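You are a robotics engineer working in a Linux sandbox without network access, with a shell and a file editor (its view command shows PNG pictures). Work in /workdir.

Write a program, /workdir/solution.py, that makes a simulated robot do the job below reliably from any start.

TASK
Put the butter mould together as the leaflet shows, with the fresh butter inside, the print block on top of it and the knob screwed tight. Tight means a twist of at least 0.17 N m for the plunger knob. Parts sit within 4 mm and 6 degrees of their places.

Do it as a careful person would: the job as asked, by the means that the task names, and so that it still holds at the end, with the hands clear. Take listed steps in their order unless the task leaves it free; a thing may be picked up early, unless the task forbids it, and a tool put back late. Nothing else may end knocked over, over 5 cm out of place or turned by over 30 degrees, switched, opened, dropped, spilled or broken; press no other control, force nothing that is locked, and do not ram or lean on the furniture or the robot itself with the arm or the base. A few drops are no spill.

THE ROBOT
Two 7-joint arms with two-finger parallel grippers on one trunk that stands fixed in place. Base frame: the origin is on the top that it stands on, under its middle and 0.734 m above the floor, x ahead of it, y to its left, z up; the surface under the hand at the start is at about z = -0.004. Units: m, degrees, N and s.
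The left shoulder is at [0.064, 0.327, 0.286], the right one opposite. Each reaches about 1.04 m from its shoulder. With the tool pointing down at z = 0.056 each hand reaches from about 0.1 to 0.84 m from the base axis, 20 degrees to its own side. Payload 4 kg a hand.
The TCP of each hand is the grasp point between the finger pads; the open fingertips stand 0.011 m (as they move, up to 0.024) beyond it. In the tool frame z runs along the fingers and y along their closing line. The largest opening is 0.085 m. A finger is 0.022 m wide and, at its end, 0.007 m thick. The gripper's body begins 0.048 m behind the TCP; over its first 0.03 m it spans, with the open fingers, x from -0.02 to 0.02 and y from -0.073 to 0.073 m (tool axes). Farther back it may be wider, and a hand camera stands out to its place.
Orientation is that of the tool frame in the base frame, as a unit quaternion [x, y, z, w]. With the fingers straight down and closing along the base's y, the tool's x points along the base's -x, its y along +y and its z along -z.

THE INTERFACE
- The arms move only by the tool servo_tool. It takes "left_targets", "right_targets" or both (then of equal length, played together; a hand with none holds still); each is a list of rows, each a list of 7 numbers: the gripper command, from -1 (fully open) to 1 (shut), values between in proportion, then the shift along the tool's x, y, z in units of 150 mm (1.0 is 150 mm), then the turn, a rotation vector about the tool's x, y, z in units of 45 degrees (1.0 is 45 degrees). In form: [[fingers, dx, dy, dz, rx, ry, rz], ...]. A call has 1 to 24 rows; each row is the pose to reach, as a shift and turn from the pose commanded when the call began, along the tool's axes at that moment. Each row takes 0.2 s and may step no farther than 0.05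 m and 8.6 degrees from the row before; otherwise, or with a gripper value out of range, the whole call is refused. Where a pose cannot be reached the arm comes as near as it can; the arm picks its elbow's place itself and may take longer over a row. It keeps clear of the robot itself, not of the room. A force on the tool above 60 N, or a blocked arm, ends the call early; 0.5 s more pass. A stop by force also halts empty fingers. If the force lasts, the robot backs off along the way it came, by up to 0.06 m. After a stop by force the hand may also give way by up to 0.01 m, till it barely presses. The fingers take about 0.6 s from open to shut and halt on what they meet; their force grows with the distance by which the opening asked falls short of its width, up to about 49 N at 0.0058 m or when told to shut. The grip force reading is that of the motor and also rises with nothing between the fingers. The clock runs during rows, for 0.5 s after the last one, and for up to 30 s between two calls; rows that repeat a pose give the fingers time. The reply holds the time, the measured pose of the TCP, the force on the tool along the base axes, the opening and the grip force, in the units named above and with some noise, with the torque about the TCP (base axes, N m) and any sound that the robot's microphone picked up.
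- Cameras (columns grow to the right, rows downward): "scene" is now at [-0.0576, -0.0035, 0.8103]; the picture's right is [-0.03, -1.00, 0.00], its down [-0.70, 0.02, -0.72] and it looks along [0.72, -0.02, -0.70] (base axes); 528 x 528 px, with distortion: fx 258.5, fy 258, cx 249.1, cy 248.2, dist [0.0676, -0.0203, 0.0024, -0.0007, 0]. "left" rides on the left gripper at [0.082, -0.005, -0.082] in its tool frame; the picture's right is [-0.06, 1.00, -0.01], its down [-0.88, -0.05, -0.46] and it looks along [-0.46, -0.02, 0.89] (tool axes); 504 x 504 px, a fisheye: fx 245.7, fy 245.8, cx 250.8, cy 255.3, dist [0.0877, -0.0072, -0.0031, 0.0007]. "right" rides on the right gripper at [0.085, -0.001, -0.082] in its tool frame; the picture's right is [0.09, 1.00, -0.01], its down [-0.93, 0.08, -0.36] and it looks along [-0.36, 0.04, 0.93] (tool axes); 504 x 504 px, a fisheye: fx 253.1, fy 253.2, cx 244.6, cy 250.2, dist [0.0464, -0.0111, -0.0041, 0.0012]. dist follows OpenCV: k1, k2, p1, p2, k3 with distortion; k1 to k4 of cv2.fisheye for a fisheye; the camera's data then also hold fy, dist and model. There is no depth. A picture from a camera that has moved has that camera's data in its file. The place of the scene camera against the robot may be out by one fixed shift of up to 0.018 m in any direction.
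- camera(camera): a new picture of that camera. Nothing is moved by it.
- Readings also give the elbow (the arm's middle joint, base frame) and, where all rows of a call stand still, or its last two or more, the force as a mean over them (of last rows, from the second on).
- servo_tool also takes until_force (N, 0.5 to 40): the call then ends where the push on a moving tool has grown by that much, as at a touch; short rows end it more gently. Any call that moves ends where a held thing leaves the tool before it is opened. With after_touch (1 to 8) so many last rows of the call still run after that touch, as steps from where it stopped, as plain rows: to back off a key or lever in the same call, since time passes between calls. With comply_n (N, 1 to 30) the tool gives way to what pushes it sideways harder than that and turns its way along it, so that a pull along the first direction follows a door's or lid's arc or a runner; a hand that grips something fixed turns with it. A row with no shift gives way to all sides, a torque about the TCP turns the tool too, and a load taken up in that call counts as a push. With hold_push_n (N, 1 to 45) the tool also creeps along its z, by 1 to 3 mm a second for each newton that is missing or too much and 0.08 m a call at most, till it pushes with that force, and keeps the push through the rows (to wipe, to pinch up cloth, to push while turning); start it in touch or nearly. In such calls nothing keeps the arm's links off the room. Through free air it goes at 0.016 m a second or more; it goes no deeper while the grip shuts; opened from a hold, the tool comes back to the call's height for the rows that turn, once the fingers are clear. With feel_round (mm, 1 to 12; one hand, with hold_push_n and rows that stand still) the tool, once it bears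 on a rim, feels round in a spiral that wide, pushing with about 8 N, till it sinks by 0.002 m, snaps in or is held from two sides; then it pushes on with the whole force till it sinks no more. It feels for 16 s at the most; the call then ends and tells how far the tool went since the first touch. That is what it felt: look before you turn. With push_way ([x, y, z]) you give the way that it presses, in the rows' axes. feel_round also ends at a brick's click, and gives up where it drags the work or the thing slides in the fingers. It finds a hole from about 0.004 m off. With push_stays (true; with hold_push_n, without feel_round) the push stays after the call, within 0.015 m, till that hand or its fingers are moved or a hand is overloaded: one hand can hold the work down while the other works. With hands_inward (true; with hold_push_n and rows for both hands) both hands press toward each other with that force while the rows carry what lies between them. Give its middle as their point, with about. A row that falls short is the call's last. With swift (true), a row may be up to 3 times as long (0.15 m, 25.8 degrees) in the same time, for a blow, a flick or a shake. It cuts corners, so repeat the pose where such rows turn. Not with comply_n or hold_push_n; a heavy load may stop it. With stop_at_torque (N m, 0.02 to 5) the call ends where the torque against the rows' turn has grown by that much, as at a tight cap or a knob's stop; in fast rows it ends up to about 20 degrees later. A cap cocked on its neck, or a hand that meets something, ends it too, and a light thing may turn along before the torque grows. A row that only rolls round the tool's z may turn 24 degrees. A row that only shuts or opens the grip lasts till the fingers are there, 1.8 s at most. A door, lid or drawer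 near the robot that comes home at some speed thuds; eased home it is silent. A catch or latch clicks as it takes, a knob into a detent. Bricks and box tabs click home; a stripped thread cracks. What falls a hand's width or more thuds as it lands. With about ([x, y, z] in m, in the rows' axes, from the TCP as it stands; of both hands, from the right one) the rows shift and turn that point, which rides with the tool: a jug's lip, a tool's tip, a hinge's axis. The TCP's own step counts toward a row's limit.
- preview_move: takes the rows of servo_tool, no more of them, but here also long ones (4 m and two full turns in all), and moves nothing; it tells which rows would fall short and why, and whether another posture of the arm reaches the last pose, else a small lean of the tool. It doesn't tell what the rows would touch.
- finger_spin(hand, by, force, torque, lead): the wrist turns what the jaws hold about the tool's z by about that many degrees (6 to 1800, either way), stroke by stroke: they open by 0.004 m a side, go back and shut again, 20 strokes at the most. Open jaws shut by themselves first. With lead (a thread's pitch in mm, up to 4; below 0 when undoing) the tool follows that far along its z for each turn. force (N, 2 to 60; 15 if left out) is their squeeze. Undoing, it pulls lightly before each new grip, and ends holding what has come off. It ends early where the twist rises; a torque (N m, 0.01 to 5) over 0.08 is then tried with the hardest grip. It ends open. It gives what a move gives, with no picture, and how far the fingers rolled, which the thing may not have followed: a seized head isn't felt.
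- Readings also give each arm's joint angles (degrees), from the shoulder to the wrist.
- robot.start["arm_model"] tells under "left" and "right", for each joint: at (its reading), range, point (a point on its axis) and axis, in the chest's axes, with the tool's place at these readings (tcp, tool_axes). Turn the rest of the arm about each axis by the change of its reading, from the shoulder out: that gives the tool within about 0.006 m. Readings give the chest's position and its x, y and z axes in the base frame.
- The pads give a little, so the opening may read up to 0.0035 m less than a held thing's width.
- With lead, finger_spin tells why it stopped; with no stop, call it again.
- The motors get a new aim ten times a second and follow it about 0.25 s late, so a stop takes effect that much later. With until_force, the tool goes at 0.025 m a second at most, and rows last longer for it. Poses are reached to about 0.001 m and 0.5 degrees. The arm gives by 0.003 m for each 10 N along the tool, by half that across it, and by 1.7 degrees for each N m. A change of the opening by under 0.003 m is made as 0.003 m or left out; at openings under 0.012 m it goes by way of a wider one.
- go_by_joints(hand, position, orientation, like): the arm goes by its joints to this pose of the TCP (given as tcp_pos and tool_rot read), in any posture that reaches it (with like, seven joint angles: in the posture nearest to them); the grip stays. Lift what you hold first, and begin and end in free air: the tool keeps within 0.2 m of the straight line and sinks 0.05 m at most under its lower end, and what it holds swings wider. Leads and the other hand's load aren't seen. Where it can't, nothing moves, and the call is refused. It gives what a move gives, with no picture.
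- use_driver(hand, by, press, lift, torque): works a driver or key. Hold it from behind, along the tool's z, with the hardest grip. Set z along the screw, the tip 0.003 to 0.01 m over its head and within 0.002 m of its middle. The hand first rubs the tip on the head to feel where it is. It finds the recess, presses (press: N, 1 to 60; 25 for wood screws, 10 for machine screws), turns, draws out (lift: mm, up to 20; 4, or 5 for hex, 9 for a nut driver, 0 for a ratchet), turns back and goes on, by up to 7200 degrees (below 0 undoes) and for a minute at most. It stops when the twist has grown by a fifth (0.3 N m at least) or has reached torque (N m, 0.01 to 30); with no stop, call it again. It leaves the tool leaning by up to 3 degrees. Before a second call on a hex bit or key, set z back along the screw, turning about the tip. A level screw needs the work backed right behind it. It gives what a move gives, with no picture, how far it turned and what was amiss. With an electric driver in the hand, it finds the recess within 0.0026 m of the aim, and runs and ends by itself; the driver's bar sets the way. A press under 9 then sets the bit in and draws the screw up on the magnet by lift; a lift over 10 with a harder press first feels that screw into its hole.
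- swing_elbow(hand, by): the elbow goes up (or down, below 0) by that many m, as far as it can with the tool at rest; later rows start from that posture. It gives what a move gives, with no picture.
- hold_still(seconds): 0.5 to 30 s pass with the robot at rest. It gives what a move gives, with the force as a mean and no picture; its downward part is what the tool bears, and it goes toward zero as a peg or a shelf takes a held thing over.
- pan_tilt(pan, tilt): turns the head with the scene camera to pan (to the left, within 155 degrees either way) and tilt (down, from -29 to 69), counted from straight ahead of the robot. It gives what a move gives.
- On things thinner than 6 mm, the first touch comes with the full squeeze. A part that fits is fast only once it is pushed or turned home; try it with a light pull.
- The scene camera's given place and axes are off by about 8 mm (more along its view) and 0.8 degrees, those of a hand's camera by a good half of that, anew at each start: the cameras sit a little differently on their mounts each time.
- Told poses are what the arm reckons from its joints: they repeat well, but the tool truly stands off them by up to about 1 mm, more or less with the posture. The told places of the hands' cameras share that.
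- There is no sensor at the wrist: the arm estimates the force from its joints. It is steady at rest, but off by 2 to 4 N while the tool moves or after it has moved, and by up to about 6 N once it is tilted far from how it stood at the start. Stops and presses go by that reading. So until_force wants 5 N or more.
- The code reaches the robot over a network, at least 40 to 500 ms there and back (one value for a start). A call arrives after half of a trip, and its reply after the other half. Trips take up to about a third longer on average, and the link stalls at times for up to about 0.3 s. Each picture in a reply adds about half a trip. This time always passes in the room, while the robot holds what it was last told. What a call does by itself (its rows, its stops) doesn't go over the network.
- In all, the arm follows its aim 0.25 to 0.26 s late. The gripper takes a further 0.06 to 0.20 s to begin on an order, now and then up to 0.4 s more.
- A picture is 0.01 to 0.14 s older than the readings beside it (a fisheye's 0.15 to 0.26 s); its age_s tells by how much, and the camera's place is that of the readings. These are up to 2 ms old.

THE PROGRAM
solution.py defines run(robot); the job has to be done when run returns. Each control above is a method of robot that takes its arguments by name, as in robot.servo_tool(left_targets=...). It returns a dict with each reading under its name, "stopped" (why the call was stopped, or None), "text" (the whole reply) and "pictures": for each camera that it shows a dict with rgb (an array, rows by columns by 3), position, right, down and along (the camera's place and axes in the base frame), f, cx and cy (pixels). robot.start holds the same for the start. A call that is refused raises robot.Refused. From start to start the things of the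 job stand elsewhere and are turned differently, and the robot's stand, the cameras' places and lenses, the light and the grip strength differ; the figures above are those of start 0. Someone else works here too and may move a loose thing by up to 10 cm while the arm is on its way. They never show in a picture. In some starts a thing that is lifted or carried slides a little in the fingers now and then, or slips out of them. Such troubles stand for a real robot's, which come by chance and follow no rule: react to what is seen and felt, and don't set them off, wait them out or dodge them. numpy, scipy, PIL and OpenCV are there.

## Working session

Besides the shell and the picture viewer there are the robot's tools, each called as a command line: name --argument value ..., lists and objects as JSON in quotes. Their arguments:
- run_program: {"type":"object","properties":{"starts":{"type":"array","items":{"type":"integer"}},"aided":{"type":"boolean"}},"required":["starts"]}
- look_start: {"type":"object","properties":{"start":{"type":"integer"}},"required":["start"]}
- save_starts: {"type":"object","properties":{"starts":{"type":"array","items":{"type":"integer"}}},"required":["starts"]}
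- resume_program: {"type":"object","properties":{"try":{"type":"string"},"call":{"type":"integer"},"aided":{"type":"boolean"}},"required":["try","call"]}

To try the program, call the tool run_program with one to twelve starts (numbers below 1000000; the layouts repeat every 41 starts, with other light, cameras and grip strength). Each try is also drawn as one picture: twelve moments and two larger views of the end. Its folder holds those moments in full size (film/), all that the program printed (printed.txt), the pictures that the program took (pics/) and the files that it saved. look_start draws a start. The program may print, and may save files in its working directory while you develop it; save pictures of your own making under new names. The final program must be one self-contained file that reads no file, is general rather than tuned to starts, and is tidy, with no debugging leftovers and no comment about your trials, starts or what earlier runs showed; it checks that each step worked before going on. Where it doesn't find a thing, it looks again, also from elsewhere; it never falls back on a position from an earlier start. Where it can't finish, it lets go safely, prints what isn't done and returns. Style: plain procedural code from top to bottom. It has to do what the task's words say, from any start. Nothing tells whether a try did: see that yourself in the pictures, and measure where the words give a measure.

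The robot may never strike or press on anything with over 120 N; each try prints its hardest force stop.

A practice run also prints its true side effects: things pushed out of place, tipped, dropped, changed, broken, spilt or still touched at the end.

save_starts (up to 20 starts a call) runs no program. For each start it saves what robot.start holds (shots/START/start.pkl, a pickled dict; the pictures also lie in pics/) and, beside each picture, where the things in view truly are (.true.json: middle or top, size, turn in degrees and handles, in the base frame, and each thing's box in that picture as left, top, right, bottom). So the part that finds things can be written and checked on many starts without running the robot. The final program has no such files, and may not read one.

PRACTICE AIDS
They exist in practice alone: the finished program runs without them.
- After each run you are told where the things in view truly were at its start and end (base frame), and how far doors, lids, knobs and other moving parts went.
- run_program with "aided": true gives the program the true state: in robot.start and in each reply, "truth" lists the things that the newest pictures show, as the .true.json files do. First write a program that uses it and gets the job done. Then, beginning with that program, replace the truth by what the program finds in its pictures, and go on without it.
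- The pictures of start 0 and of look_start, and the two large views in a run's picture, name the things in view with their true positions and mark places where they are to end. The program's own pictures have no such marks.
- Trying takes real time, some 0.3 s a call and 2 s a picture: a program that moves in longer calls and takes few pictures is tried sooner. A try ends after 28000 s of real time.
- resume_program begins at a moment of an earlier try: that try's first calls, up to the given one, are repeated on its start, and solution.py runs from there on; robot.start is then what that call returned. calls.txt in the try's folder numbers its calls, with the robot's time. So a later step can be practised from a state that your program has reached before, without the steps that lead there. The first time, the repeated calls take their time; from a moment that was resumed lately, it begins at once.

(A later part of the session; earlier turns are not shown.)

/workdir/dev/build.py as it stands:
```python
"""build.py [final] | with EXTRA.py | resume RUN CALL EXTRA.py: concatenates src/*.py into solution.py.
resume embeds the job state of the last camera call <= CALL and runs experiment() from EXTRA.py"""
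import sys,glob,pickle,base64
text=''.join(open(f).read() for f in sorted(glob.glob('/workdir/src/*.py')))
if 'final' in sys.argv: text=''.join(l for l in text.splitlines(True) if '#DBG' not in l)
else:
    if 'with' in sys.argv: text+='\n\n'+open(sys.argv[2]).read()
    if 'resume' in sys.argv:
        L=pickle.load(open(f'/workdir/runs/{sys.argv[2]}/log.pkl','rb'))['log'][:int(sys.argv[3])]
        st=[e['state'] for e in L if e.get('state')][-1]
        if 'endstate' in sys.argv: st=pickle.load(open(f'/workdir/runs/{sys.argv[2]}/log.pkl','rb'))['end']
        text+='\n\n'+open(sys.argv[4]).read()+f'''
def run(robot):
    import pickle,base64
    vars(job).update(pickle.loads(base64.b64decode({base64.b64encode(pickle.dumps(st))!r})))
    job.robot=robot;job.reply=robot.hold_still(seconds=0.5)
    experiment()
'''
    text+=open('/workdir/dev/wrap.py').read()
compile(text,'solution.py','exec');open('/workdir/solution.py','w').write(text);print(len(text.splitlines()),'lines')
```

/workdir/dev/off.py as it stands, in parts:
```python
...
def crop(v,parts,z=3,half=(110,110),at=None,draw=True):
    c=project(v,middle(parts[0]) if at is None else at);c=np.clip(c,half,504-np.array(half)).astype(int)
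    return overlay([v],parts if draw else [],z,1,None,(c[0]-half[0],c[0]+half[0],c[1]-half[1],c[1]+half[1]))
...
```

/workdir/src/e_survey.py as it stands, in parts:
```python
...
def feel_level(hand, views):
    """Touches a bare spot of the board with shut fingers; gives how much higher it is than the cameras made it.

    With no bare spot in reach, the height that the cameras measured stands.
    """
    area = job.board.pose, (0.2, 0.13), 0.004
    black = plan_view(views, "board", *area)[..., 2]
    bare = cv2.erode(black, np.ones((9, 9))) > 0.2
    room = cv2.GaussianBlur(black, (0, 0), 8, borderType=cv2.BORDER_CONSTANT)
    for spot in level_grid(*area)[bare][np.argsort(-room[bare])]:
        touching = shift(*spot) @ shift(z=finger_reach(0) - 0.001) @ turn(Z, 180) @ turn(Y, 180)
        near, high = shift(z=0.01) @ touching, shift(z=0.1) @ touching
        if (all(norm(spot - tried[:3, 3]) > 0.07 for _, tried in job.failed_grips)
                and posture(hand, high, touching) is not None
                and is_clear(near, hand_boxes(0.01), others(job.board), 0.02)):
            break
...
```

```bash
cd /workdir/dev && sed -i 's/np.ones((9, 9))/np.ones((7, 7))/' t60.py ../src/e_survey.py && timeout 560 python3 t60.py | awk '{print}' | cut -c1-110; grep -n "np.ones((7, 7))" ../src/*.py
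```

```text
049_start101 [11 -6]1.00 [ 4 -7]1.00 [-12  -4]1.00 [-18  -8]0.96
049_start102 [13 -4]1.00 [-1 -6]0.99 [-14  -4]0.93 [16 12]1.00 [-18  -9]1.00
049_start103 [13 -5]1.00 [ 1 -4]1.00 [-12  -4]1.00 [18 -9]1.00
049_start104 [10 -7]1.00 [ 4 -5]1.00 [ 16 -11]1.00
049_start105 [ 9 -6]1.00 [ 2 -6]1.00 [-12  -4]0.98
049_start106 [12 -4]1.00 [ 3 -6]1.00 [-14  -4]0.90
049_start20486 [ 12 -11]1.00 [16 11]1.00 [-18 -12]0.95
049_start68 [ 12 -11]1.00 [16 11]1.00 [-18 -12]0.94
049_start7007 [-1 -5]0.98 [ -1 -13]0.93
049_start75 [11 -6]1.00 [ 4 -7]1.00 [ 16 -11]1.00 [  8 -12]1.00 [ -1 -10]0.90
050_start107 [12 -4]1.00 [ 4 -6]1.00 [ 18 -10]1.00
050_start108 [10 -6]1.00 [ 3 -6]1.00 [16  7]1.00 [-12  -4]0.99
050_start109 [ 12 -11]1.00 [16 11]1.00 [-18 -12]0.94
050_start110 [12 -6]1.00 [-14  -4]0.90 [ 13 -13]1.00
050_start111 [ 6 -7]1.00 [12 -4]1.00 [-1 -6]0.99 [  2 -12]1.00
050_start112 [ 0 -6]1.00 [-14  -4]0.95
050_start113 [10 -6]1.00 [ 4 -6]1.00 [17 -8]1.00 [-17  -7]1.00
050_start114 [12 -6]1.00 [ 4 -6]1.00 [ -1 -10]0.91
050_start115 [ 8 -6]1.00 [ 1 -6]1.00 [16  7]1.00
050_start116 [11 -6]1.00 [ 4 -7]1.00 [ 16 -11]1.00 [  8 -12]1.00 [ -1 -10]0.90
053_start117 [12 -6]1.00 [ 5 -6]1.00 [-2 -4]0.96 [ 14 -12]1.00 [-17  -7]0.94
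053_start118 [-1 -4]0.99 [-14  -3]1.00 [  2 -10]1.00
053_start119 [-1 -5]0.94
053_start120 [-13  -4]0.90 [ 13 -11]1.00 [  0 -13]1.00
053_start121 [12 -6]1.00 [ 5 -6]1.00 [ 17 -10]1.00 [-20 -10]1.00
053_start122 [12 -6]1.00 [ 5 -5]1.00 [-20  -9]1.00
053_start123 [12 -4]1.00 [ 1 -6]1.00 [-12  -4]0.94 [  0 -12]1.00
053_start124 [ 3 -6]1.00 [16  5]1.00 [-12  -4]0.99 [ -1 -11]0.98
053_start125 [ 4 -6]1.00 [  2 -13]1.00 [-18  -8]0.90
053_start126 [10 -6]1.00 [ 4 -7]1.00 [ 16 -10]1.00 [-14  -4]0.92 [  8 -12]1.00
054_start118 [10 -4]1.00 [ 0 -5]1.00 [-14  -3]1.00
054_start124 [10 -6]1.00 [ 3 -6]1.00 [16  5]1.00 [-11  -4]0.98
054_start131 [12 -4]1.00 [-18  -8]0.94
054_start132 [14 -4]1.00 [-14  -4]0.93 [-2 -6]0.91 [ 16 -11]1.00 [-18  -9]1.00
054_start133 [ 2 -6]1.00 [-14  -4]0.91 [-18  -9]1.00 [ 15 -13]1.00
054_start134 [ 6 -7]1.00 [12 -4]1.00 [-1 -5]0.94 [  1 -12]1.00 [-17  -8]0.95
../src/e_survey.py:63:    bare = cv2.erode(black, np.ones((7, 7))) > 0.2
```

```bash
cd /workdir && python3 dev/build.py final && cp solution.py dev/final_v3.py && awk 'length>120' solution.py | wc -l && diff dev/final_v2.py solution.py; python3 -c "import ast;ast.parse(open('solution.py').read())"
```

```text
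1841 lines
0
1049c1049
<     points = level_grid(shift(*spot), (0.02, 0.02), 0.002).reshape(-1, 3)
---
>     points = level_grid(shift(*spot), (0.016, 0.016), 0.002).reshape(-1, 3)
1055c1055,1058
<     """Touches a bare spot of the board with shut fingers; gives how much higher it is than the cameras made it."""
---
>     """Touches a bare spot of the board with shut fingers; gives how much higher it is than the cameras made it.
> 
>     With no bare spot in reach, the height that the cameras measured stands.
>     """
1057,1058c1060,1063
<     bare = cv2.GaussianBlur(plan_view(views, "board", *area)[..., 2], (0, 0), 8, borderType=cv2.BORDER_CONSTANT)
<     for spot in level_grid(*area).reshape(-1, 3)[np.argsort(-bare.ravel())]:
---
>     black = plan_view(views, "board", *area)[..., 2]
>     bare = cv2.erode(black, np.ones((7, 7))) > 0.2
>     room = cv2.GaussianBlur(black, (0, 0), 8, borderType=cv2.BORDER_CONSTANT)
>     for spot in level_grid(*area)[bare][np.argsort(-room[bare])]:
1066c1071
<         raise RuntimeError("no bare spot of the board is within reach")
---
>         return 0.0
1134c1139
<     job.surveyed = True
---
>     job.surveyed, job.setbacks = True, 0
```

run_program --starts '[131306,736294,957108,84770,758625,80484,832053,277095,667321,914543,714779]'

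```text
start 131306: the program ran to its end; ended at 954 s after 461 calls; force stops 0; side effects: none; picture: runs/058_start131306/film.png
truly, at the start (base frame, m): mould base middle [0.438, 0.036, 0.024], turned 43.0 degrees; long mould side middle [0.226, -0.108, 0.041], turned 43.0 degrees; short mould end middle [0.341, -0.136, 0.036], turned 43.0 degrees; yoke middle [0.411, -0.239, 0.024], turned -29.0 degrees; long mould side middle [0.599, 0.235, 0.041], turned 43.0 degrees; short mould end middle [0.617, 0.118, 0.036], turned -137.0 degrees; yoke middle [0.748, 0.114, 0.024], turned 174.0 degrees; block of fresh butter middle [0.529, -0.137, 0.029], turned 38.0 degrees; print block middle [0.634, -0.027, 0.029], turned -159.0 degrees; plunger knob middle [0.686, 0.102, 0.028], turned 47.0 degrees; butter mould leaflet middle [0.232, 0.2, 0.132], turned 36.0 degrees; black work board middle [0.476, -0.006, 0.01], turned 43.0 degrees
truly, at the end (base frame, m): mould base middle [0.44, 0.034, 0.024], turned 42.0 degrees; long mould side middle [0.461, 0.011, 0.058], turned 42.0 degrees; short mould end middle [0.401, 0.0, 0.064], turned -138.0 degrees; yoke middle [0.388, -0.013, 0.083], turned 42.0 degrees; long mould side middle [0.419, 0.058, 0.058], turned -138.0 degrees; short mould end middle [0.478, 0.07, 0.064], turned -138.0 degrees; yoke middle [0.492, 0.082, 0.083], turned -138.0 degrees; print block middle [0.44, 0.035, 0.095], turned -140.0 degrees; plunger knob middle [0.44, 0.035, 0.12], turned 159.0 degrees
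Setback: the print block is not where it was.
The mould is together and the knob is tight.

start 736294: the program ran to its end; ended at 1182 s after 598 calls; force stops 0; side effects: none; picture: runs/058_start736294/film.png
truly, at the start (base frame, m): mould base middle [0.434, 0.027, 0.021], turned 48.0 degrees; long mould side middle [0.231, -0.139, 0.038], turned 48.0 degrees; short mould end middle [0.351, -0.157, 0.032], turned 48.0 degrees; yoke middle [0.288, -0.166, 0.021], turned -5.0 degrees; long mould side middle [0.598, 0.227, 0.038], turned 39.0 degrees; short mould end middle [0.61, 0.128, 0.032], turned -132.0 degrees; yoke middle [0.689, 0.219, 0.021], turned -40.0 degrees; block of fresh butter middle [0.541, -0.158, 0.026], turned 23.0 degrees; print block middle [0.634, 0.002, 0.026], turned 69.0 degrees; plunger knob middle [0.626, -0.109, 0.013], turned 8.0 degrees; butter mould leaflet middle [0.269, 0.208, 0.127], turned 43.0 degrees; black work board middle [0.477, -0.012, 0.006], turned 48.0 degrees
truly, at the end (base frame, m): mould base middle [0.435, 0.027, 0.021], turned 48.0 degrees; long mould side middle [0.459, 0.006, 0.055], turned 48.0 degrees; short mould end middle [0.399, -0.012, 0.061], turned 47.0 degrees; yoke middle [0.387, -0.026, 0.08], turned -132.0 degrees; long mould side middle [0.412, 0.049, 0.055], turned -132.0 degrees; short mould end middle [0.471, 0.067, 0.061], turned -133.0 degrees; yoke middle [0.484, 0.08, 0.08], turned -132.0 degrees; print block middle [0.436, 0.027, 0.093], turned 47.0 degrees; plunger knob middle [0.436, 0.027, 0.119], turned 40.0 degrees; butter mould leaflet middle [0.269, 0.208, 0.127], turned 43.0 degrees
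Setback: the side slipped out of the fingers.
Setback: the side slipped out of the fingers.
Setback: the side slipped out of the fingers.
Setback: the side slipped out of the fingers.
Setback: the print block slipped out of the fingers.
The mould is together and the knob is tight.

start 957108: the program ran to its end; ended at 1140 s after 480 calls; force stops 0; side effects: none; picture: runs/058_start957108/film.png
truly, at the start (base frame, m): mould base middle [0.478, 0.053, 0.022], turned 41.0 degrees; long mould side middle [0.255, -0.091, 0.039], turned 41.0 degrees; short mould end middle [0.373, -0.123, 0.033], turned 41.0 degrees; yoke middle [0.281, -0.145, 0.022], turned 164.0 degrees; long mould side middle [0.65, 0.257, 0.039], turned 41.0 degrees; short mould end middle [0.666, 0.135, 0.033], turned -139.0 degrees; yoke middle [0.704, 0.205, 0.022], turned 117.0 degrees; block of fresh butter middle [0.431, -0.19, 0.026], turned 129.0 degrees; print block middle [0.62, -0.002, 0.026], turned -46.0 degrees; plunger knob middle [0.822, 0.039, 0.013], turned 17.0 degrees; butter mould leaflet middle [0.277, 0.193, 0.128], turned 42.0 degrees; black work board middle [0.516, 0.01, 0.007], turned 41.0 degrees
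truly, at the end (base frame, m): mould base middle [0.479, 0.053, 0.022], turned 41.0 degrees; long mould side middle [0.5, 0.028, 0.057], turned 41.0 degrees; short mould end middle [0.438, 0.017, 0.062], turned -139.0 degrees; yoke middle [0.424, 0.005, 0.082], turned -139.0 degrees; long mould side middle [0.458, 0.077, 0.057], turned -139.0 degrees; short mould end middle [0.52, 0.088, 0.062], turned -139.0 degrees; yoke middle [0.534, 0.101, 0.082], turned 41.0 degrees; print block middle [0.478, 0.052, 0.095], turned 42.0 degrees; plunger knob middle [0.478, 0.052, 0.121], turned -17.0 degrees; butter mould leaflet middle [0.277, 0.193, 0.128], turned 42.0 degrees
Setback: the print block slipped out of the fingers.
The mould is together and the knob is tight.

start 84770: the program ran to its end; ended at 1701 s after 765 calls; force stops 0; side effects: none; picture: runs/058_start84770/film.png
truly, at the start (base frame, m): mould base middle [0.452, 0.057, 0.024], turned 93.0 degrees; long mould side middle [0.427, -0.215, 0.042], turned 93.0 degrees; short mould end middle [0.528, -0.139, 0.036], turned -87.0 degrees; yoke middle [0.511, -0.236, 0.024], turned 27.0 degrees; long mould side middle [0.397, 0.324, 0.042], turned 93.0 degrees; short mould end middle [0.505, 0.26, 0.036], turned -87.0 degrees; yoke middle [0.47, 0.399, 0.024], turned 162.0 degrees; block of fresh butter middle [0.65, -0.141, 0.029], turned 8.0 degrees; print block middle [0.676, 0.073, 0.029], turned -28.0 degrees; plunger knob middle [0.63, 0.276, 0.027], turned -89.0 degrees; butter mould leaflet middle [0.199, 0.057, 0.13], turned 94.0 degrees; black work board middle [0.511, 0.06, 0.009], turned 93.0 degrees
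truly, at the end (base frame, m): mould base middle [0.452, 0.057, 0.024], turned 93.0 degrees; long mould side middle [0.485, 0.058, 0.06], turned 93.0 degrees; short mould end middle [0.455, 0.002, 0.066], turned -87.0 degrees; yoke middle [0.456, -0.018, 0.086], turned 93.0 degrees; long mould side middle [0.419, 0.055, 0.06], turned -87.0 degrees; short mould end middle [0.449, 0.111, 0.066], turned -87.0 degrees; yoke middle [0.448, 0.131, 0.086], turned 93.0 degrees; block of fresh butter middle [0.45, 0.057, 0.059], turned 93.0 degrees; print block middle [0.703, 0.073, 0.022], turned -21.0 degrees; plunger knob middle [0.63, 0.276, 0.027], turned -89.0 degrees
Setback: the print block slipped out of the fingers.
Setback: the print block is not to be found.
Setback: no hand can take the print block.
Setback: the fingers missed the print block.
Setback: no hand can take the print block.
Setback: no hand can take the print block.
Not done: print block not in its place, knob not in its place, knob not tight.

start 758625: the program ran to its end; ended at 1019 s after 435 calls; force stops 0; side effects: none; picture: runs/058_start758625/film.png
truly, at the start (base frame, m): mould base middle [0.49, 0.007, 0.019], turned 83.0 degrees; long mould side middle [0.42, -0.25, 0.037], turned 83.0 degrees; short mould end middle [0.53, -0.195, 0.031], turned 83.0 degrees; yoke middle [0.489, -0.268, 0.019], turned -82.0 degrees; long mould side middle [0.483, 0.273, 0.037], turned 83.0 degrees; short mould end middle [0.576, 0.193, 0.031], turned -97.0 degrees; yoke middle [0.549, 0.344, 0.019], turned 4.0 degrees; block of fresh butter middle [0.635, -0.075, 0.024], turned -61.0 degrees; print block middle [0.676, 0.105, 0.024], turned 53.0 degrees; plunger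 knob middle [0.685, 0.197, 0.022], turned -90.0 degrees; butter mould leaflet middle [0.233, 0.005, 0.125], turned 86.0 degrees; black work board middle [0.548, 0.0, 0.004], turned 83.0 degrees
truly, at the end (base frame, m): mould base middle [0.492, 0.006, 0.019], turned 83.0 degrees; long mould side middle [0.524, 0.001, 0.054], turned 83.0 degrees; short mould end middle [0.485, -0.048, 0.06], turned 82.0 degrees; yoke middle [0.483, -0.067, 0.08], turned -97.0 degrees; long mould side middle [0.46, 0.01, 0.054], turned -97.0 degrees; short mould end middle [0.498, 0.059, 0.06], turned -98.0 degrees; yoke middle [0.501, 0.078, 0.08], turned 83.0 degrees; print block middle [0.491, 0.005, 0.092], turned -97.0 degrees; plunger knob middle [0.491, 0.005, 0.118], turned -31.0 degrees
The mould is together and the knob is tight.

start 80484: the program ran to its end; ended at 1127 s after 542 calls; force stops 0; side effects: none; picture: runs/058_start80484/film.png
truly, at the start (base frame, m): mould base middle [0.472, -0.028, 0.018], turned 92.0 degrees; long mould side middle [0.442, -0.289, 0.035], turned 92.0 degrees; short mould end middle [0.541, -0.219, 0.029], turned 92.0 degrees; yoke middle [0.627, -0.242, 0.018], turned 91.0 degrees; long mould side middle [0.425, 0.231, 0.035], turned 92.0 degrees; short mould end middle [0.55, 0.151, 0.029], turned -79.0 degrees; yoke middle [0.542, 0.271, 0.018], turned -143.0 degrees; block of fresh butter middle [0.615, -0.329, 0.023], turned 135.0 degrees; print block middle [0.677, 0.012, 0.023], turned -50.0 degrees; plunger knob middle [0.593, 0.198, 0.021], turned 18.0 degrees; butter mould leaflet middle [0.221, 0.037, 0.124], turned 88.0 degrees; black work board middle [0.53, -0.026, 0.003], turned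 92.0 degrees
truly, at the end (base frame, m): mould base middle [0.473, -0.029, 0.018], turned 92.0 degrees; long mould side middle [0.441, -0.03, 0.053], turned -88.0 degrees; short mould end middle [0.474, -0.083, 0.058], turned 91.0 degrees; yoke middle [0.474, -0.101, 0.078], turned 92.0 degrees; long mould side middle [0.505, -0.029, 0.053], turned 92.0 degrees; short mould end middle [0.472, 0.024, 0.058], turned -89.0 degrees; yoke middle [0.471, 0.043, 0.078], turned -88.0 degrees; print block middle [0.472, -0.03, 0.09], turned -89.0 degrees; plunger knob middle [0.472, -0.03, 0.116], turned -3.0 degrees
Setback: the print block slipped out of the fingers.
Setback: the print block slipped out of the fingers.
Setback: the print block is not where it was.
The mould is together and the knob is tight.

start 832053: the program ran to its end; ended at 832 s after 422 calls; force stops 0; side effects: none; picture: runs/058_start832053/film.png
truly, at the start (base frame, m): mould base middle [0.437, 0.089, 0.023], turned 49.0 degrees; long mould side middle [0.243, -0.077, 0.04], turned 49.0 degrees; short mould end middle [0.36, -0.092, 0.034], turned 49.0 degrees; yoke middle [0.332, -0.207, 0.023], turned -121.0 degrees; long mould side middle [0.574, 0.304, 0.04], turned 49.0 degrees; short mould end middle [0.605, 0.19, 0.034], turned -131.0 degrees; yoke middle [0.787, 0.254, 0.023], turned -113.0 degrees; block of fresh butter middle [0.494, -0.093, 0.028], turned 36.0 degrees; print block middle [0.602, -0.011, 0.028], turned -178.0 degrees; plunger knob middle [0.705, 0.147, 0.026], turned -46.0 degrees; butter mould leaflet middle [0.237, 0.219, 0.13], turned 48.0 degrees; black work board middle [0.479, 0.052, 0.009], turned 49.0 degrees
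truly, at the end (base frame, m): mould base middle [0.439, 0.088, 0.023], turned 49.0 degrees; long mould side middle [0.461, 0.068, 0.057], turned 49.0 degrees; short mould end middle [0.404, 0.049, 0.062], turned 48.0 degrees; yoke middle [0.392, 0.036, 0.081], turned -131.0 degrees; long mould side middle [0.416, 0.109, 0.057], turned -131.0 degrees; short mould end middle [0.473, 0.127, 0.062], turned -132.0 degrees; yoke middle [0.485, 0.141, 0.081], turned -131.0 degrees; print block middle [0.439, 0.088, 0.093], turned -130.0 degrees; plunger knob middle [0.439, 0.088, 0.118], turned -148.0 degrees; butter mould leaflet middle [0.237, 0.219, 0.13], turned 48.0 degrees
The mould is together and the knob is tight.

start 277095: the program ran to its end; ended at 994 s after 483 calls; force stops 0; side effects: none; picture: runs/058_start277095/film.png
truly, at the start (base frame, m): mould base middle [0.379, 0.035, 0.018], turned 46.0 degrees; long mould side middle [0.18, -0.12, 0.035], turned 46.0 degrees; short mould end middle [0.295, -0.14, 0.029], turned 46.0 degrees; yoke middle [0.333, -0.248, 0.018], turned -94.0 degrees; long mould side middle [0.524, 0.241, 0.035], turned 46.0 degrees; short mould end middle [0.558, 0.145, 0.029], turned -126.0 degrees; yoke middle [0.621, 0.183, 0.018], turned 50.0 degrees; block of fresh butter middle [0.599, 0.042, 0.023], turned 32.0 degrees; print block middle [0.421, -0.171, 0.023], turned -126.0 degrees; plunger knob middle [0.489, 0.32, 0.01], turned -126.0 degrees; butter mould leaflet middle [0.187, 0.198, 0.126], turned 44.0 degrees; black work board middle [0.419, -0.003, 0.004], turned 46.0 degrees
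truly, at the end (base frame, m): mould base middle [0.38, 0.034, 0.018], turned 46.0 degrees; long mould side middle [0.358, 0.056, 0.051], turned -134.0 degrees; short mould end middle [0.345, -0.003, 0.057], turned -134.0 degrees; yoke middle [0.332, -0.016, 0.075], turned 46.0 degrees; long mould side middle [0.402, 0.013, 0.051], turned 46.0 degrees; short mould end middle [0.416, 0.071, 0.057], turned -134.0 degrees; yoke middle [0.429, 0.084, 0.075], turned 46.0 degrees; print block middle [0.38, 0.034, 0.087], turned -133.0 degrees; plunger knob middle [0.38, 0.034, 0.112], turned -156.0 degrees
Setback: the knob is not where it was.
The mould is together and the knob is tight.

start 667321: the program ran to its end; ended at 1044 s after 478 calls; force stops 0; side effects: none; picture: runs/058_start667321/film.png
truly, at the start (base frame, m): mould base middle [0.397, 0.038, 0.02], turned 51.0 degrees; long mould side middle [0.197, -0.147, 0.038], turned 51.0 degrees; short mould end middle [0.322, -0.158, 0.032], turned -129.0 degrees; yoke middle [0.322, -0.23, 0.02], turned -84.0 degrees; long mould side middle [0.535, 0.274, 0.038], turned 51.0 degrees; short mould end middle [0.581, 0.147, 0.032], turned -127.0 degrees; yoke middle [0.725, 0.168, 0.02], turned -59.0 degrees; block of fresh butter middle [0.44, -0.251, 0.025], turned 118.0 degrees; print block middle [0.64, -0.014, 0.025], turned -67.0 degrees; plunger knob middle [0.582, -0.078, 0.023], turned 141.0 degrees; black work board middle [0.444, 0.001, 0.005], turned 51.0 degrees; butter mould leaflet middle [0.226, 0.222, 0.125], turned 57.0 degrees
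truly, at the end (base frame, m): mould base middle [0.398, 0.037, 0.02], turned 51.0 degrees; long mould side middle [0.373, 0.058, 0.056], turned -129.0 degrees; short mould end middle [0.363, -0.006, 0.062], turned -129.0 degrees; yoke middle [0.351, -0.021, 0.082], turned -129.0 degrees; long mould side middle [0.424, 0.016, 0.056], turned 51.0 degrees; short mould end middle [0.433, 0.08, 0.062], turned -129.0 degrees; yoke middle [0.445, 0.096, 0.082], turned -129.0 degrees; print block middle [0.398, 0.036, 0.095], turned -128.0 degrees; plunger knob middle [0.398, 0.036, 0.121], turned -45.0 degrees; butter mould leaflet middle [0.226, 0.222, 0.125], turned 57.0 degrees
Setback: the yoke slipped out of the fingers.
The mould is together and the knob is tight.

start 914543: the program ran to its end; ended at 979 s after 441 calls; force stops 0; side effects: none; picture: runs/058_start914543/film.png
truly, at the start (base frame, m): mould base middle [0.452, 0.061, 0.022], turned 47.0 degrees; long mould side middle [0.251, -0.098, 0.039], turned 47.0 degrees; short mould end middle [0.368, -0.118, 0.033], turned 47.0 degrees; yoke middle [0.431, -0.197, 0.022], turned -111.0 degrees; long mould side middle [0.597, 0.271, 0.039], turned 47.0 degrees; short mould end middle [0.624, 0.156, 0.033], turned -133.0 degrees; yoke middle [0.575, 0.293, 0.022], turned 138.0 degrees; block of fresh butter middle [0.588, 0.037, 0.027], turned 66.0 degrees; print block middle [0.53, -0.14, 0.027], turned -104.0 degrees; plunger knob middle [0.737, 0.077, 0.025], turned -119.0 degrees; butter mould leaflet middle [0.266, 0.218, 0.129], turned 44.0 degrees; black work board middle [0.493, 0.022, 0.008], turned 47.0 degrees
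truly, at the end (base frame, m): mould base middle [0.453, 0.06, 0.022], turned 47.0 degrees; long mould side middle [0.476, 0.038, 0.056], turned 47.0 degrees; short mould end middle [0.417, 0.022, 0.061], turned 46.0 degrees; yoke middle [0.405, 0.009, 0.08], turned -133.0 degrees; long mould side middle [0.431, 0.082, 0.056], turned -133.0 degrees; short mould end middle [0.489, 0.098, 0.061], turned -134.0 degrees; yoke middle [0.502, 0.111, 0.08], turned 47.0 degrees; block of fresh butter middle [0.453, 0.061, 0.055], turned -133.0 degrees; print block middle [0.453, 0.06, 0.092], turned -135.0 degrees; plunger knob middle [0.453, 0.06, 0.117], turned 176.0 degrees; butter mould leaflet middle [0.266, 0.218, 0.129], turned 44.0 degrees
The mould is together and the knob is tight.

start 714779: the program ran to its end; ended at 2716 s after 1138 calls; force stops 0; side effects: none; picture: runs/058_start714779/film.png
truly, at the start (base frame, m): mould base middle [0.497, 0.009, 0.021], turned 94.0 degrees; long mould side middle [0.475, -0.262, 0.039], turned -86.0 degrees; short mould end middle [0.574, -0.186, 0.033], turned -86.0 degrees; yoke middle [0.689, -0.184, 0.021], turned -37.0 degrees; long mould side middle [0.414, 0.29, 0.039], turned 95.0 degrees; short mould end middle [0.548, 0.211, 0.033], turned -86.0 degrees; yoke middle [0.487, 0.313, 0.021], turned 175.0 degrees; block of fresh butter middle [0.704, 0.056, 0.026], turned 21.0 degrees; print block middle [0.702, -0.07, 0.026], turned 58.0 degrees; plunger knob middle [0.656, 0.199, 0.024], turned -178.0 degrees; black work board middle [0.556, 0.013, 0.006], turned 94.0 degrees; butter mould leaflet middle [0.239, 0.052, 0.127], turned 90.0 degrees
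truly, at the end (base frame, m): mould base middle [0.571, 0.004, 0.021], turned 127.0 degrees; long mould side middle [0.62, -0.007, 0.064], turned 127.0 degrees; short mould end middle [0.574, 0.0, 0.04], turned 20.0 degrees; yoke middle [0.608, -0.343, 0.013], turned 20.0 degrees; long mould side middle [0.545, -0.016, 0.057], turned -53.0 degrees; short mould end middle [0.547, 0.058, 0.063], turned -52.0 degrees; yoke middle [0.487, 0.313, 0.021], turned 175.0 degrees; block of fresh butter middle [0.704, 0.056, 0.026], turned 21.0 degrees; print block middle [0.704, -0.07, 0.026], turned 57.0 degrees; plunger knob middle [0.656, 0.199, 0.024], turned -178.0 degrees
Setback: the end slipped out of the fingers.
Setback: the end doesn't go in.
Setback: the yoke slipped out of the fingers.
Setback: the yoke doesn't go in.
Setback: the yoke has slid so that the fingers are in the way.
Setback: the yoke slipped out of the fingers.
Setback: the yoke has slid so that the fingers are in the way.
Setback: the yoke doesn't go in.
Setback: the yoke doesn't go in.
Setback: the yoke doesn't go in.
Setback: the yoke slipped out of the fingers.
Setback: the yoke is not where it was.
Not done: yoke not in its place, yoke not in its place, butter not in its place, print block not in its place, knob not in its place, knob not tight.
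```

View /workdir/runs/058_start84770/film.png

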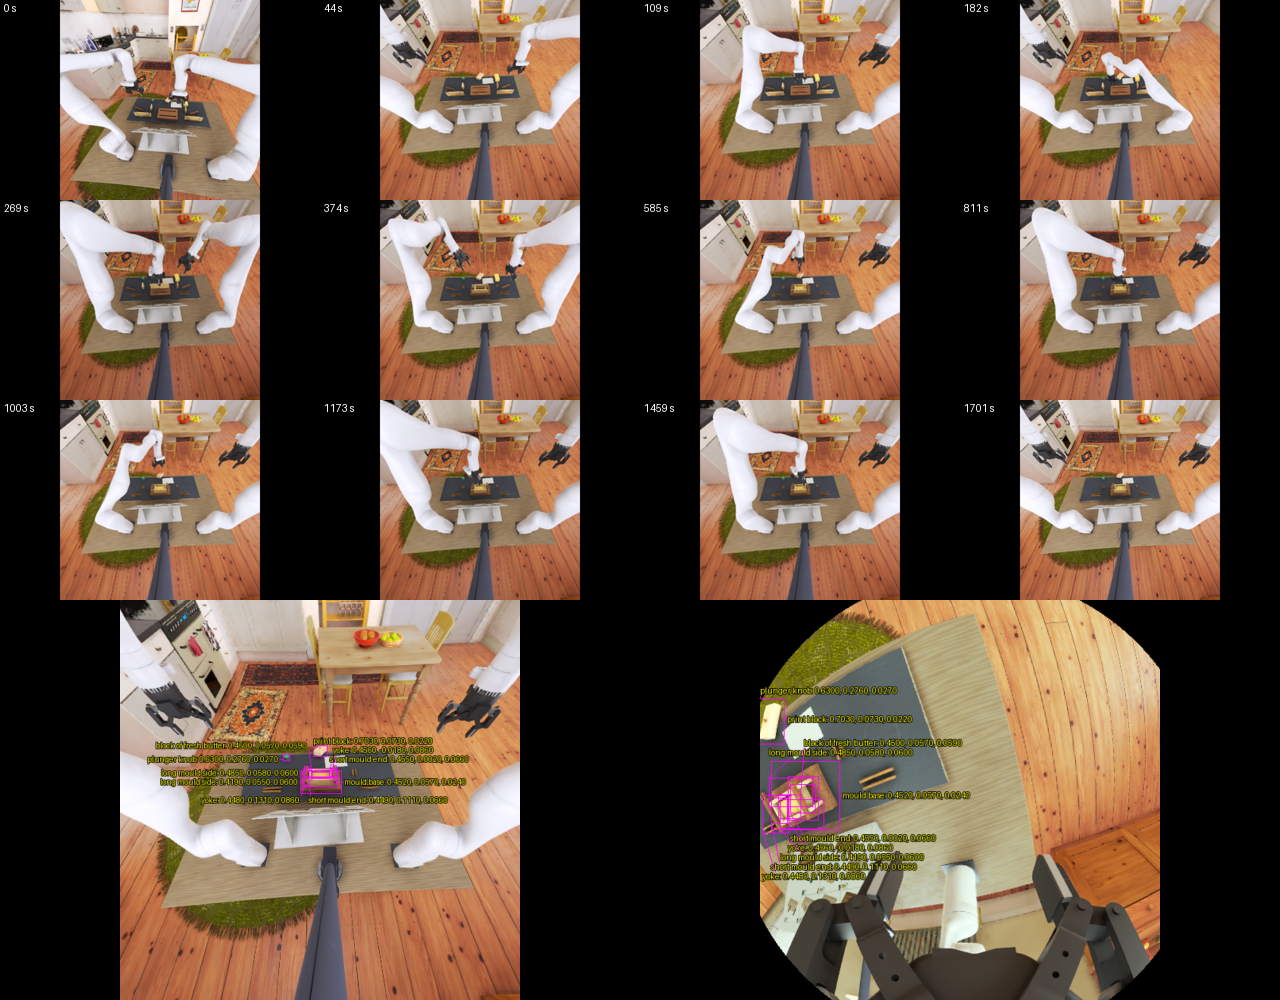

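View /workdir/runs/058_start714779/film.png

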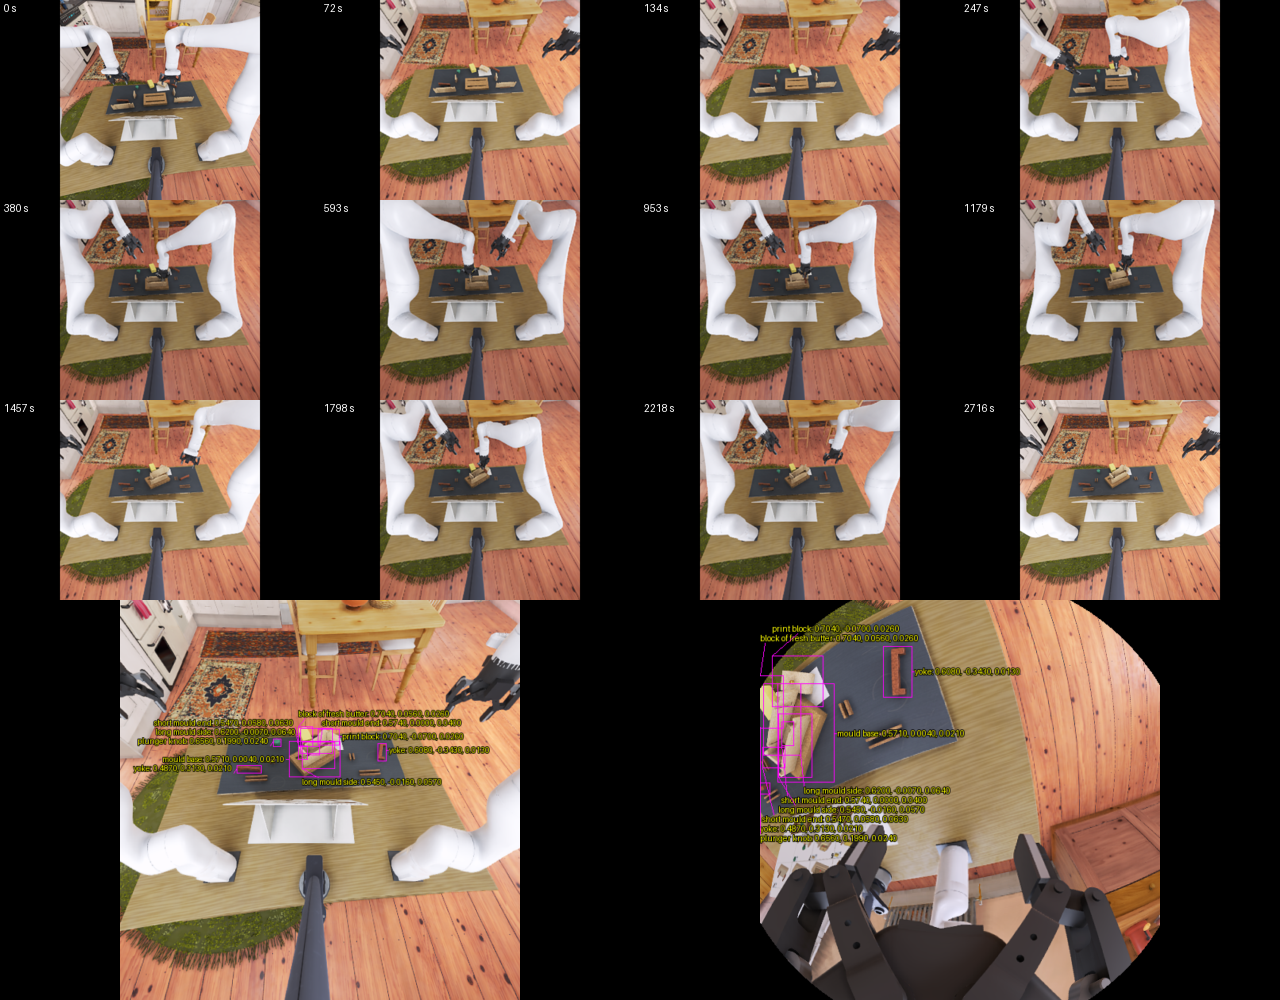

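```bash
cd /workdir && cmp solution.py dev/final_v3.py && echo same; cat dev/build2.py; cat dev/build.py
```

```text
same
"build2.py EXTRA.py RUN:CALL[:end] ...: like resume, with several states; the one whose clock is nearest is used"
import sys,glob,pickle,base64
text=''.join(open(f).read() for f in sorted(glob.glob('/workdir/src/*.py')))+'\n\n'+open(sys.argv[1]).read()
S=[]
for a in sys.argv[2:]:
    run,call,*end=a.split(':');R=pickle.load(open(f'/workdir/runs/{run}/log.pkl','rb'));L=R['log'][:int(call)]
    st=R['end'] if end else [e['state'] for e in L if e.get('state')][-1]
    S.append(([e['reply']['clock'] for e in L if 'clock' in e.get('reply',{})][-1],st))
print([s[0] for s in S])
text+=f'''
def run(robot):
    import pickle,base64
    job.robot=robot;job.reply=robot.hold_still(seconds=0.5)
    vars(job).update(min(pickle.loads(base64.b64decode({base64.b64encode(pickle.dumps(S))!r})),key=lambda s:abs(s[0]+1-job.reply["clock"]))[1])
    experiment()
'''+open('/workdir/dev/wrap.py').read()
compile(text,'solution.py','exec');open('/workdir/solution.py','w').write(text)
"""build.py [final] | with EXTRA.py | resume RUN CALL EXTRA.py: concatenates src/*.py into solution.py.
resume embeds the job state of the last camera call <= CALL and runs experiment() from EXTRA.py"""
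import sys,glob,pickle,base64
text=''.join(open(f).read() for f in sorted(glob.glob('/workdir/src/*.py')))
if 'final' in sys.argv: text=''.join(l for l in text.splitlines(True) if '#DBG' not in l)
else:
    if 'with' in sys.argv: text+='\n\n'+open(sys.argv[2]).read()
    if 'resume' in sys.argv:
        L=pickle.load(open(f'/workdir/runs/{sys.argv[2]}/log.pkl','rb'))['log'][:int(sys.argv[3])]
        st=[e['state'] for e in L if e.get('state')][-1]
        if 'endstate' in sys.argv: st=pickle.load(open(f'/workdir/runs/{sys.argv[2]}/log.pkl','rb'))['end']
        text+='\n\n'+open(sys.argv[4]).read()+f'''
def run(robot):
    import pickle,base64
    vars(job).update(pickle.loads(base64.b64decode({base64.b64encode(pickle.dumps(st))!r})))
    job.robot=robot;job.reply=robot.hold_still(seconds=0.5)
    experiment()
'''
    text+=open('/workdir/dev/wrap.py').read()
compile(text,'solution.py','exec');open('/workdir/solution.py','w').write(text);print(len(text.splitlines()),'lines')
```

```bash
cd /workdir && cat > dev/pm.py <<'EOF'
"pm.py RUN list T0 T1 | pm.py RUN sheet CALL... : pictures of a run without a log"
import sys,glob,os
from PIL import Image,ImageDraw
def index(run):
    d=glob.glob('/workdir/runs/'+run)[0]
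    calls=[l.split() for l in open(d+'/calls.txt') if l[0].isdigit()]
    cam=[(int(c[0]),float(c[1])) for c in calls if c[3]=='camera']
    pics=[f for f in sorted(glob.glob(d+'/pics/*.png'),key=lambda f:int(os.path.basename(f).split('_')[0])) if '/000_' not in f]
    assert len(cam)==len(pics),(len(cam),len(pics))
    return calls,{n:(t,f) for (n,t),f in zip(cam,pics)}
if __name__=='__main__':
    calls,P=index(sys.argv[1])
    if sys.argv[2]=='list':
        short=dict(servo_tool='s',go_by_joints='J',hold_still='',finger_spin='F',preview_move='p',pan_tilt='t')
        print(' '.join(x for x in (('%s%s@%d'%(P[int(c[0])][1].split('_')[-1][0].upper(),c[0],float(c[1])) if c[3]=='camera' else short.get(c[3],c[3])) for c in calls if float(sys.argv[3])<float(c[1])<float(sys.argv[4])) if x))
    else:
        ns=[int(a) for a in sys.argv[3:]];w=360 if len(ns)>6 else 504;nc=4 if len(ns)>6 else 3
        W=Image.new('RGB',(w*nc,w*((len(ns)+nc-1)//nc)))
        for i,n in enumerate(ns):
            im=Image.open(P[n][1]).convert('RGB')
            if w==360: im=im.crop((72,72,432,432))
            ImageDraw.Draw(im).text((4,4),'%d @%d'%(n,P[n][0]),fill=(255,255,0));W.paste(im,(w*(i%nc),w*(i//nc)))
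        W.save('/workdir/view/m.png')
EOF
python3 dev/pm.py 058_start714779 list 280 1000; echo; python3 dev/pm.py 058_start84770 list 440 1100; cat dev/wrap.py
```

```text
J L107@288 s L110@292 s s s s s s J R119@317 L120@317 s s R124@324 L125@324 s s s s s R132@336 L133@336 s J J R138@348 s R141@352 s s s s s s J R150@366 L151@367 s s R155@372 L156@372 s s s s s R163@387 L164@387 s J J L169@397 s L172@401 s s s s s s J s s J J L185@428 J L188@436 J L191@443 J L194@451 J L197@461 J L200@470 J L203@479 J J L207@491 s L210@495 s s s s s s J R219@509 L220@509 s s R224@514 L225@515 s s s s s s s R234@537 L235@537 s s s s s s s R244@559 L245@559 s s s s s s s R254@581 L255@581 s s s s s s s R264@602 L265@603 s s s s s s s R274@624 L275@624 s s s s s s s J s J s s s s s s J L294@679 J L297@686 J L300@693 J L303@701 J L306@713 J L309@722 J L312@731 J J L316@743 s L319@747 s s s s s s J R328@762 L329@763 s s R333@768 L334@769 s s s s s R341@783 L342@784 s J J R347@797 s R350@801 s s s s s s s s s J J R363@827 J R366@834 J R369@841 J R372@849 J R375@860 J R378@869 J R381@878 J J R385@890 s R388@894 s s s s s s J R397@911 L398@911 s s R402@917 L403@917 s s s s s s s R412@939 L413@940 s s s s s s s R422@962 L423@963 s s s s s s s R432@996 L433@996 s

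s R256@441 L257@441 s J J R262@450 s R265@453 s s s s s s J R274@470 L275@470 s R278@474 L279@474 s s s s s R286@484 L287@484 s J J L292@497 s L295@500 s s s s s s s s s J J L308@524 J L311@531 J L314@537 J L317@543 J L320@555 J L323@561 J L326@568 J L329@574 J L332@586 J L335@594 J L338@602 s J L342@608 J L345@615 J L348@621 J L351@628 J J R355@650 J R358@656 J R361@662 J R364@669 J J L368@691 J L371@697 J L374@704 J L377@710 J L380@720 J L383@727 J L386@733 J L389@740 J L392@751 J L395@759 J L398@767 s J L402@774 J L405@780 J L408@787 J L411@793 J L414@804 J L417@812 J L420@820 s J J R425@837 J R428@843 J R431@849 J R434@856 J J L438@891 J L441@897 J L444@903 J L447@910 J L450@918 J L453@926 J L456@934 s J L460@938 J L463@944 J L466@951 J L469@957 J L472@966 J L475@974 J L478@982 s J L482@988 J L485@996 J L488@1004 s J L492@1010 J L495@1017 J L498@1023 J L501@1030 J L504@1042 J L507@1050 J L510@1058 s J L514@1063 J L517@1071 J L520@1080 s J J R525@1095


# ================= development wrapper =================
import pickle as _pickle, copy as _copy, time as _time, traceback as _tb
_LOG, _TXT = [], []
def mm(x): return np.round(np.asarray(x) * 1000, 1).tolist()
def delta(a, b):
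    d = inv(a) @ b
    return "d%s r%s" % (mm(d[:3, 3]), np.round(np.degrees(rotation_vector(d)), 1).tolist())
def dbg(*a): _TXT.append("    " + " ".join(("%.4g" % x if isinstance(x, float) else str(x)) for x in a).replace("np.float64", "").replace("np.float32", ""))
def _state(): return _copy.deepcopy({k: v for k, v in vars(job).items() if k not in ("robot", "reply", "views")})
class _Proxy:
    def __init__(s, r): s.r, s.start, s.Refused = r, {k: v for k, v in r.start.items() if k != "truth"}, r.Refused
    def __getattr__(s, name):
        def f(**kw):
            n = len(_LOG) + 1
            try: r = getattr(s.r, name)(**kw)
            except s.Refused as e:
                _LOG.append(dict(name=name, kw=kw, refused=str(e))); _TXT.append(f"{n} {name} REFUSED {e}"); raise
            e = dict(name=name, kw=kw, reply={k: v for k, v in r.items() if k != "pictures"}, state=_state() if name == "camera" else None)
            e["pictures"] = {c: {k: v for k, v in p.items() if k != "rgb"} for c, p in (r.get("pictures") or {}).items()}
            _LOG.append(e)
            h = kw.get("hand") or ("left" if "left_targets" in kw else "right" if "right_targets" in kw else None)
            if h:
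                known = ("clock", "left_", "right_", "chest", "head", "left joints allow", "right joints allow")
                extra = [l for l in r["text"].split("\n") if not l.startswith(known)]
                opts = {k: v for k, v in kw.items() if k not in ("hand", "position", "orientation", "like", h + "_targets")}
                _TXT.append(f"{n} t{r['clock']} {name[:5]} {h[0]} {opts or ''} p{mm(r[h + '_tcp_pos'])} F{r[h + '_wrist_force']} w{mm(r[h + '_gripper_width'])} g{r[h + '_finger_force']}" + (f" q{np.round(r[h + '_joint angles']).astype(int).tolist()}" if name != "servo_tool" else "") + (f" {extra}" if extra else ""))
            elif name != "hold_still": _TXT.append(f"{n} {name} {list(kw.values())}")
            return {k: v for k, v in r.items() if k != "truth"}
        return f
_run = run
def run(robot):
    t0 = _time.process_time()
    try: _run(_Proxy(robot))
    except Exception:
        _TXT.append(_tb.format_exc()); print(_tb.format_exc().strip().split("\n")[-1][:200])
    print("cpu %.0f calls %d" % (_time.process_time() - t0, len(_LOG)))
    open("log.txt", "w").write("\n".join(_TXT) + "\n")
    _pickle.dump(dict(log=_LOG, start={k: v for k, v in robot.start.items()}, end=_state()), open("log.pkl", "wb"))
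```

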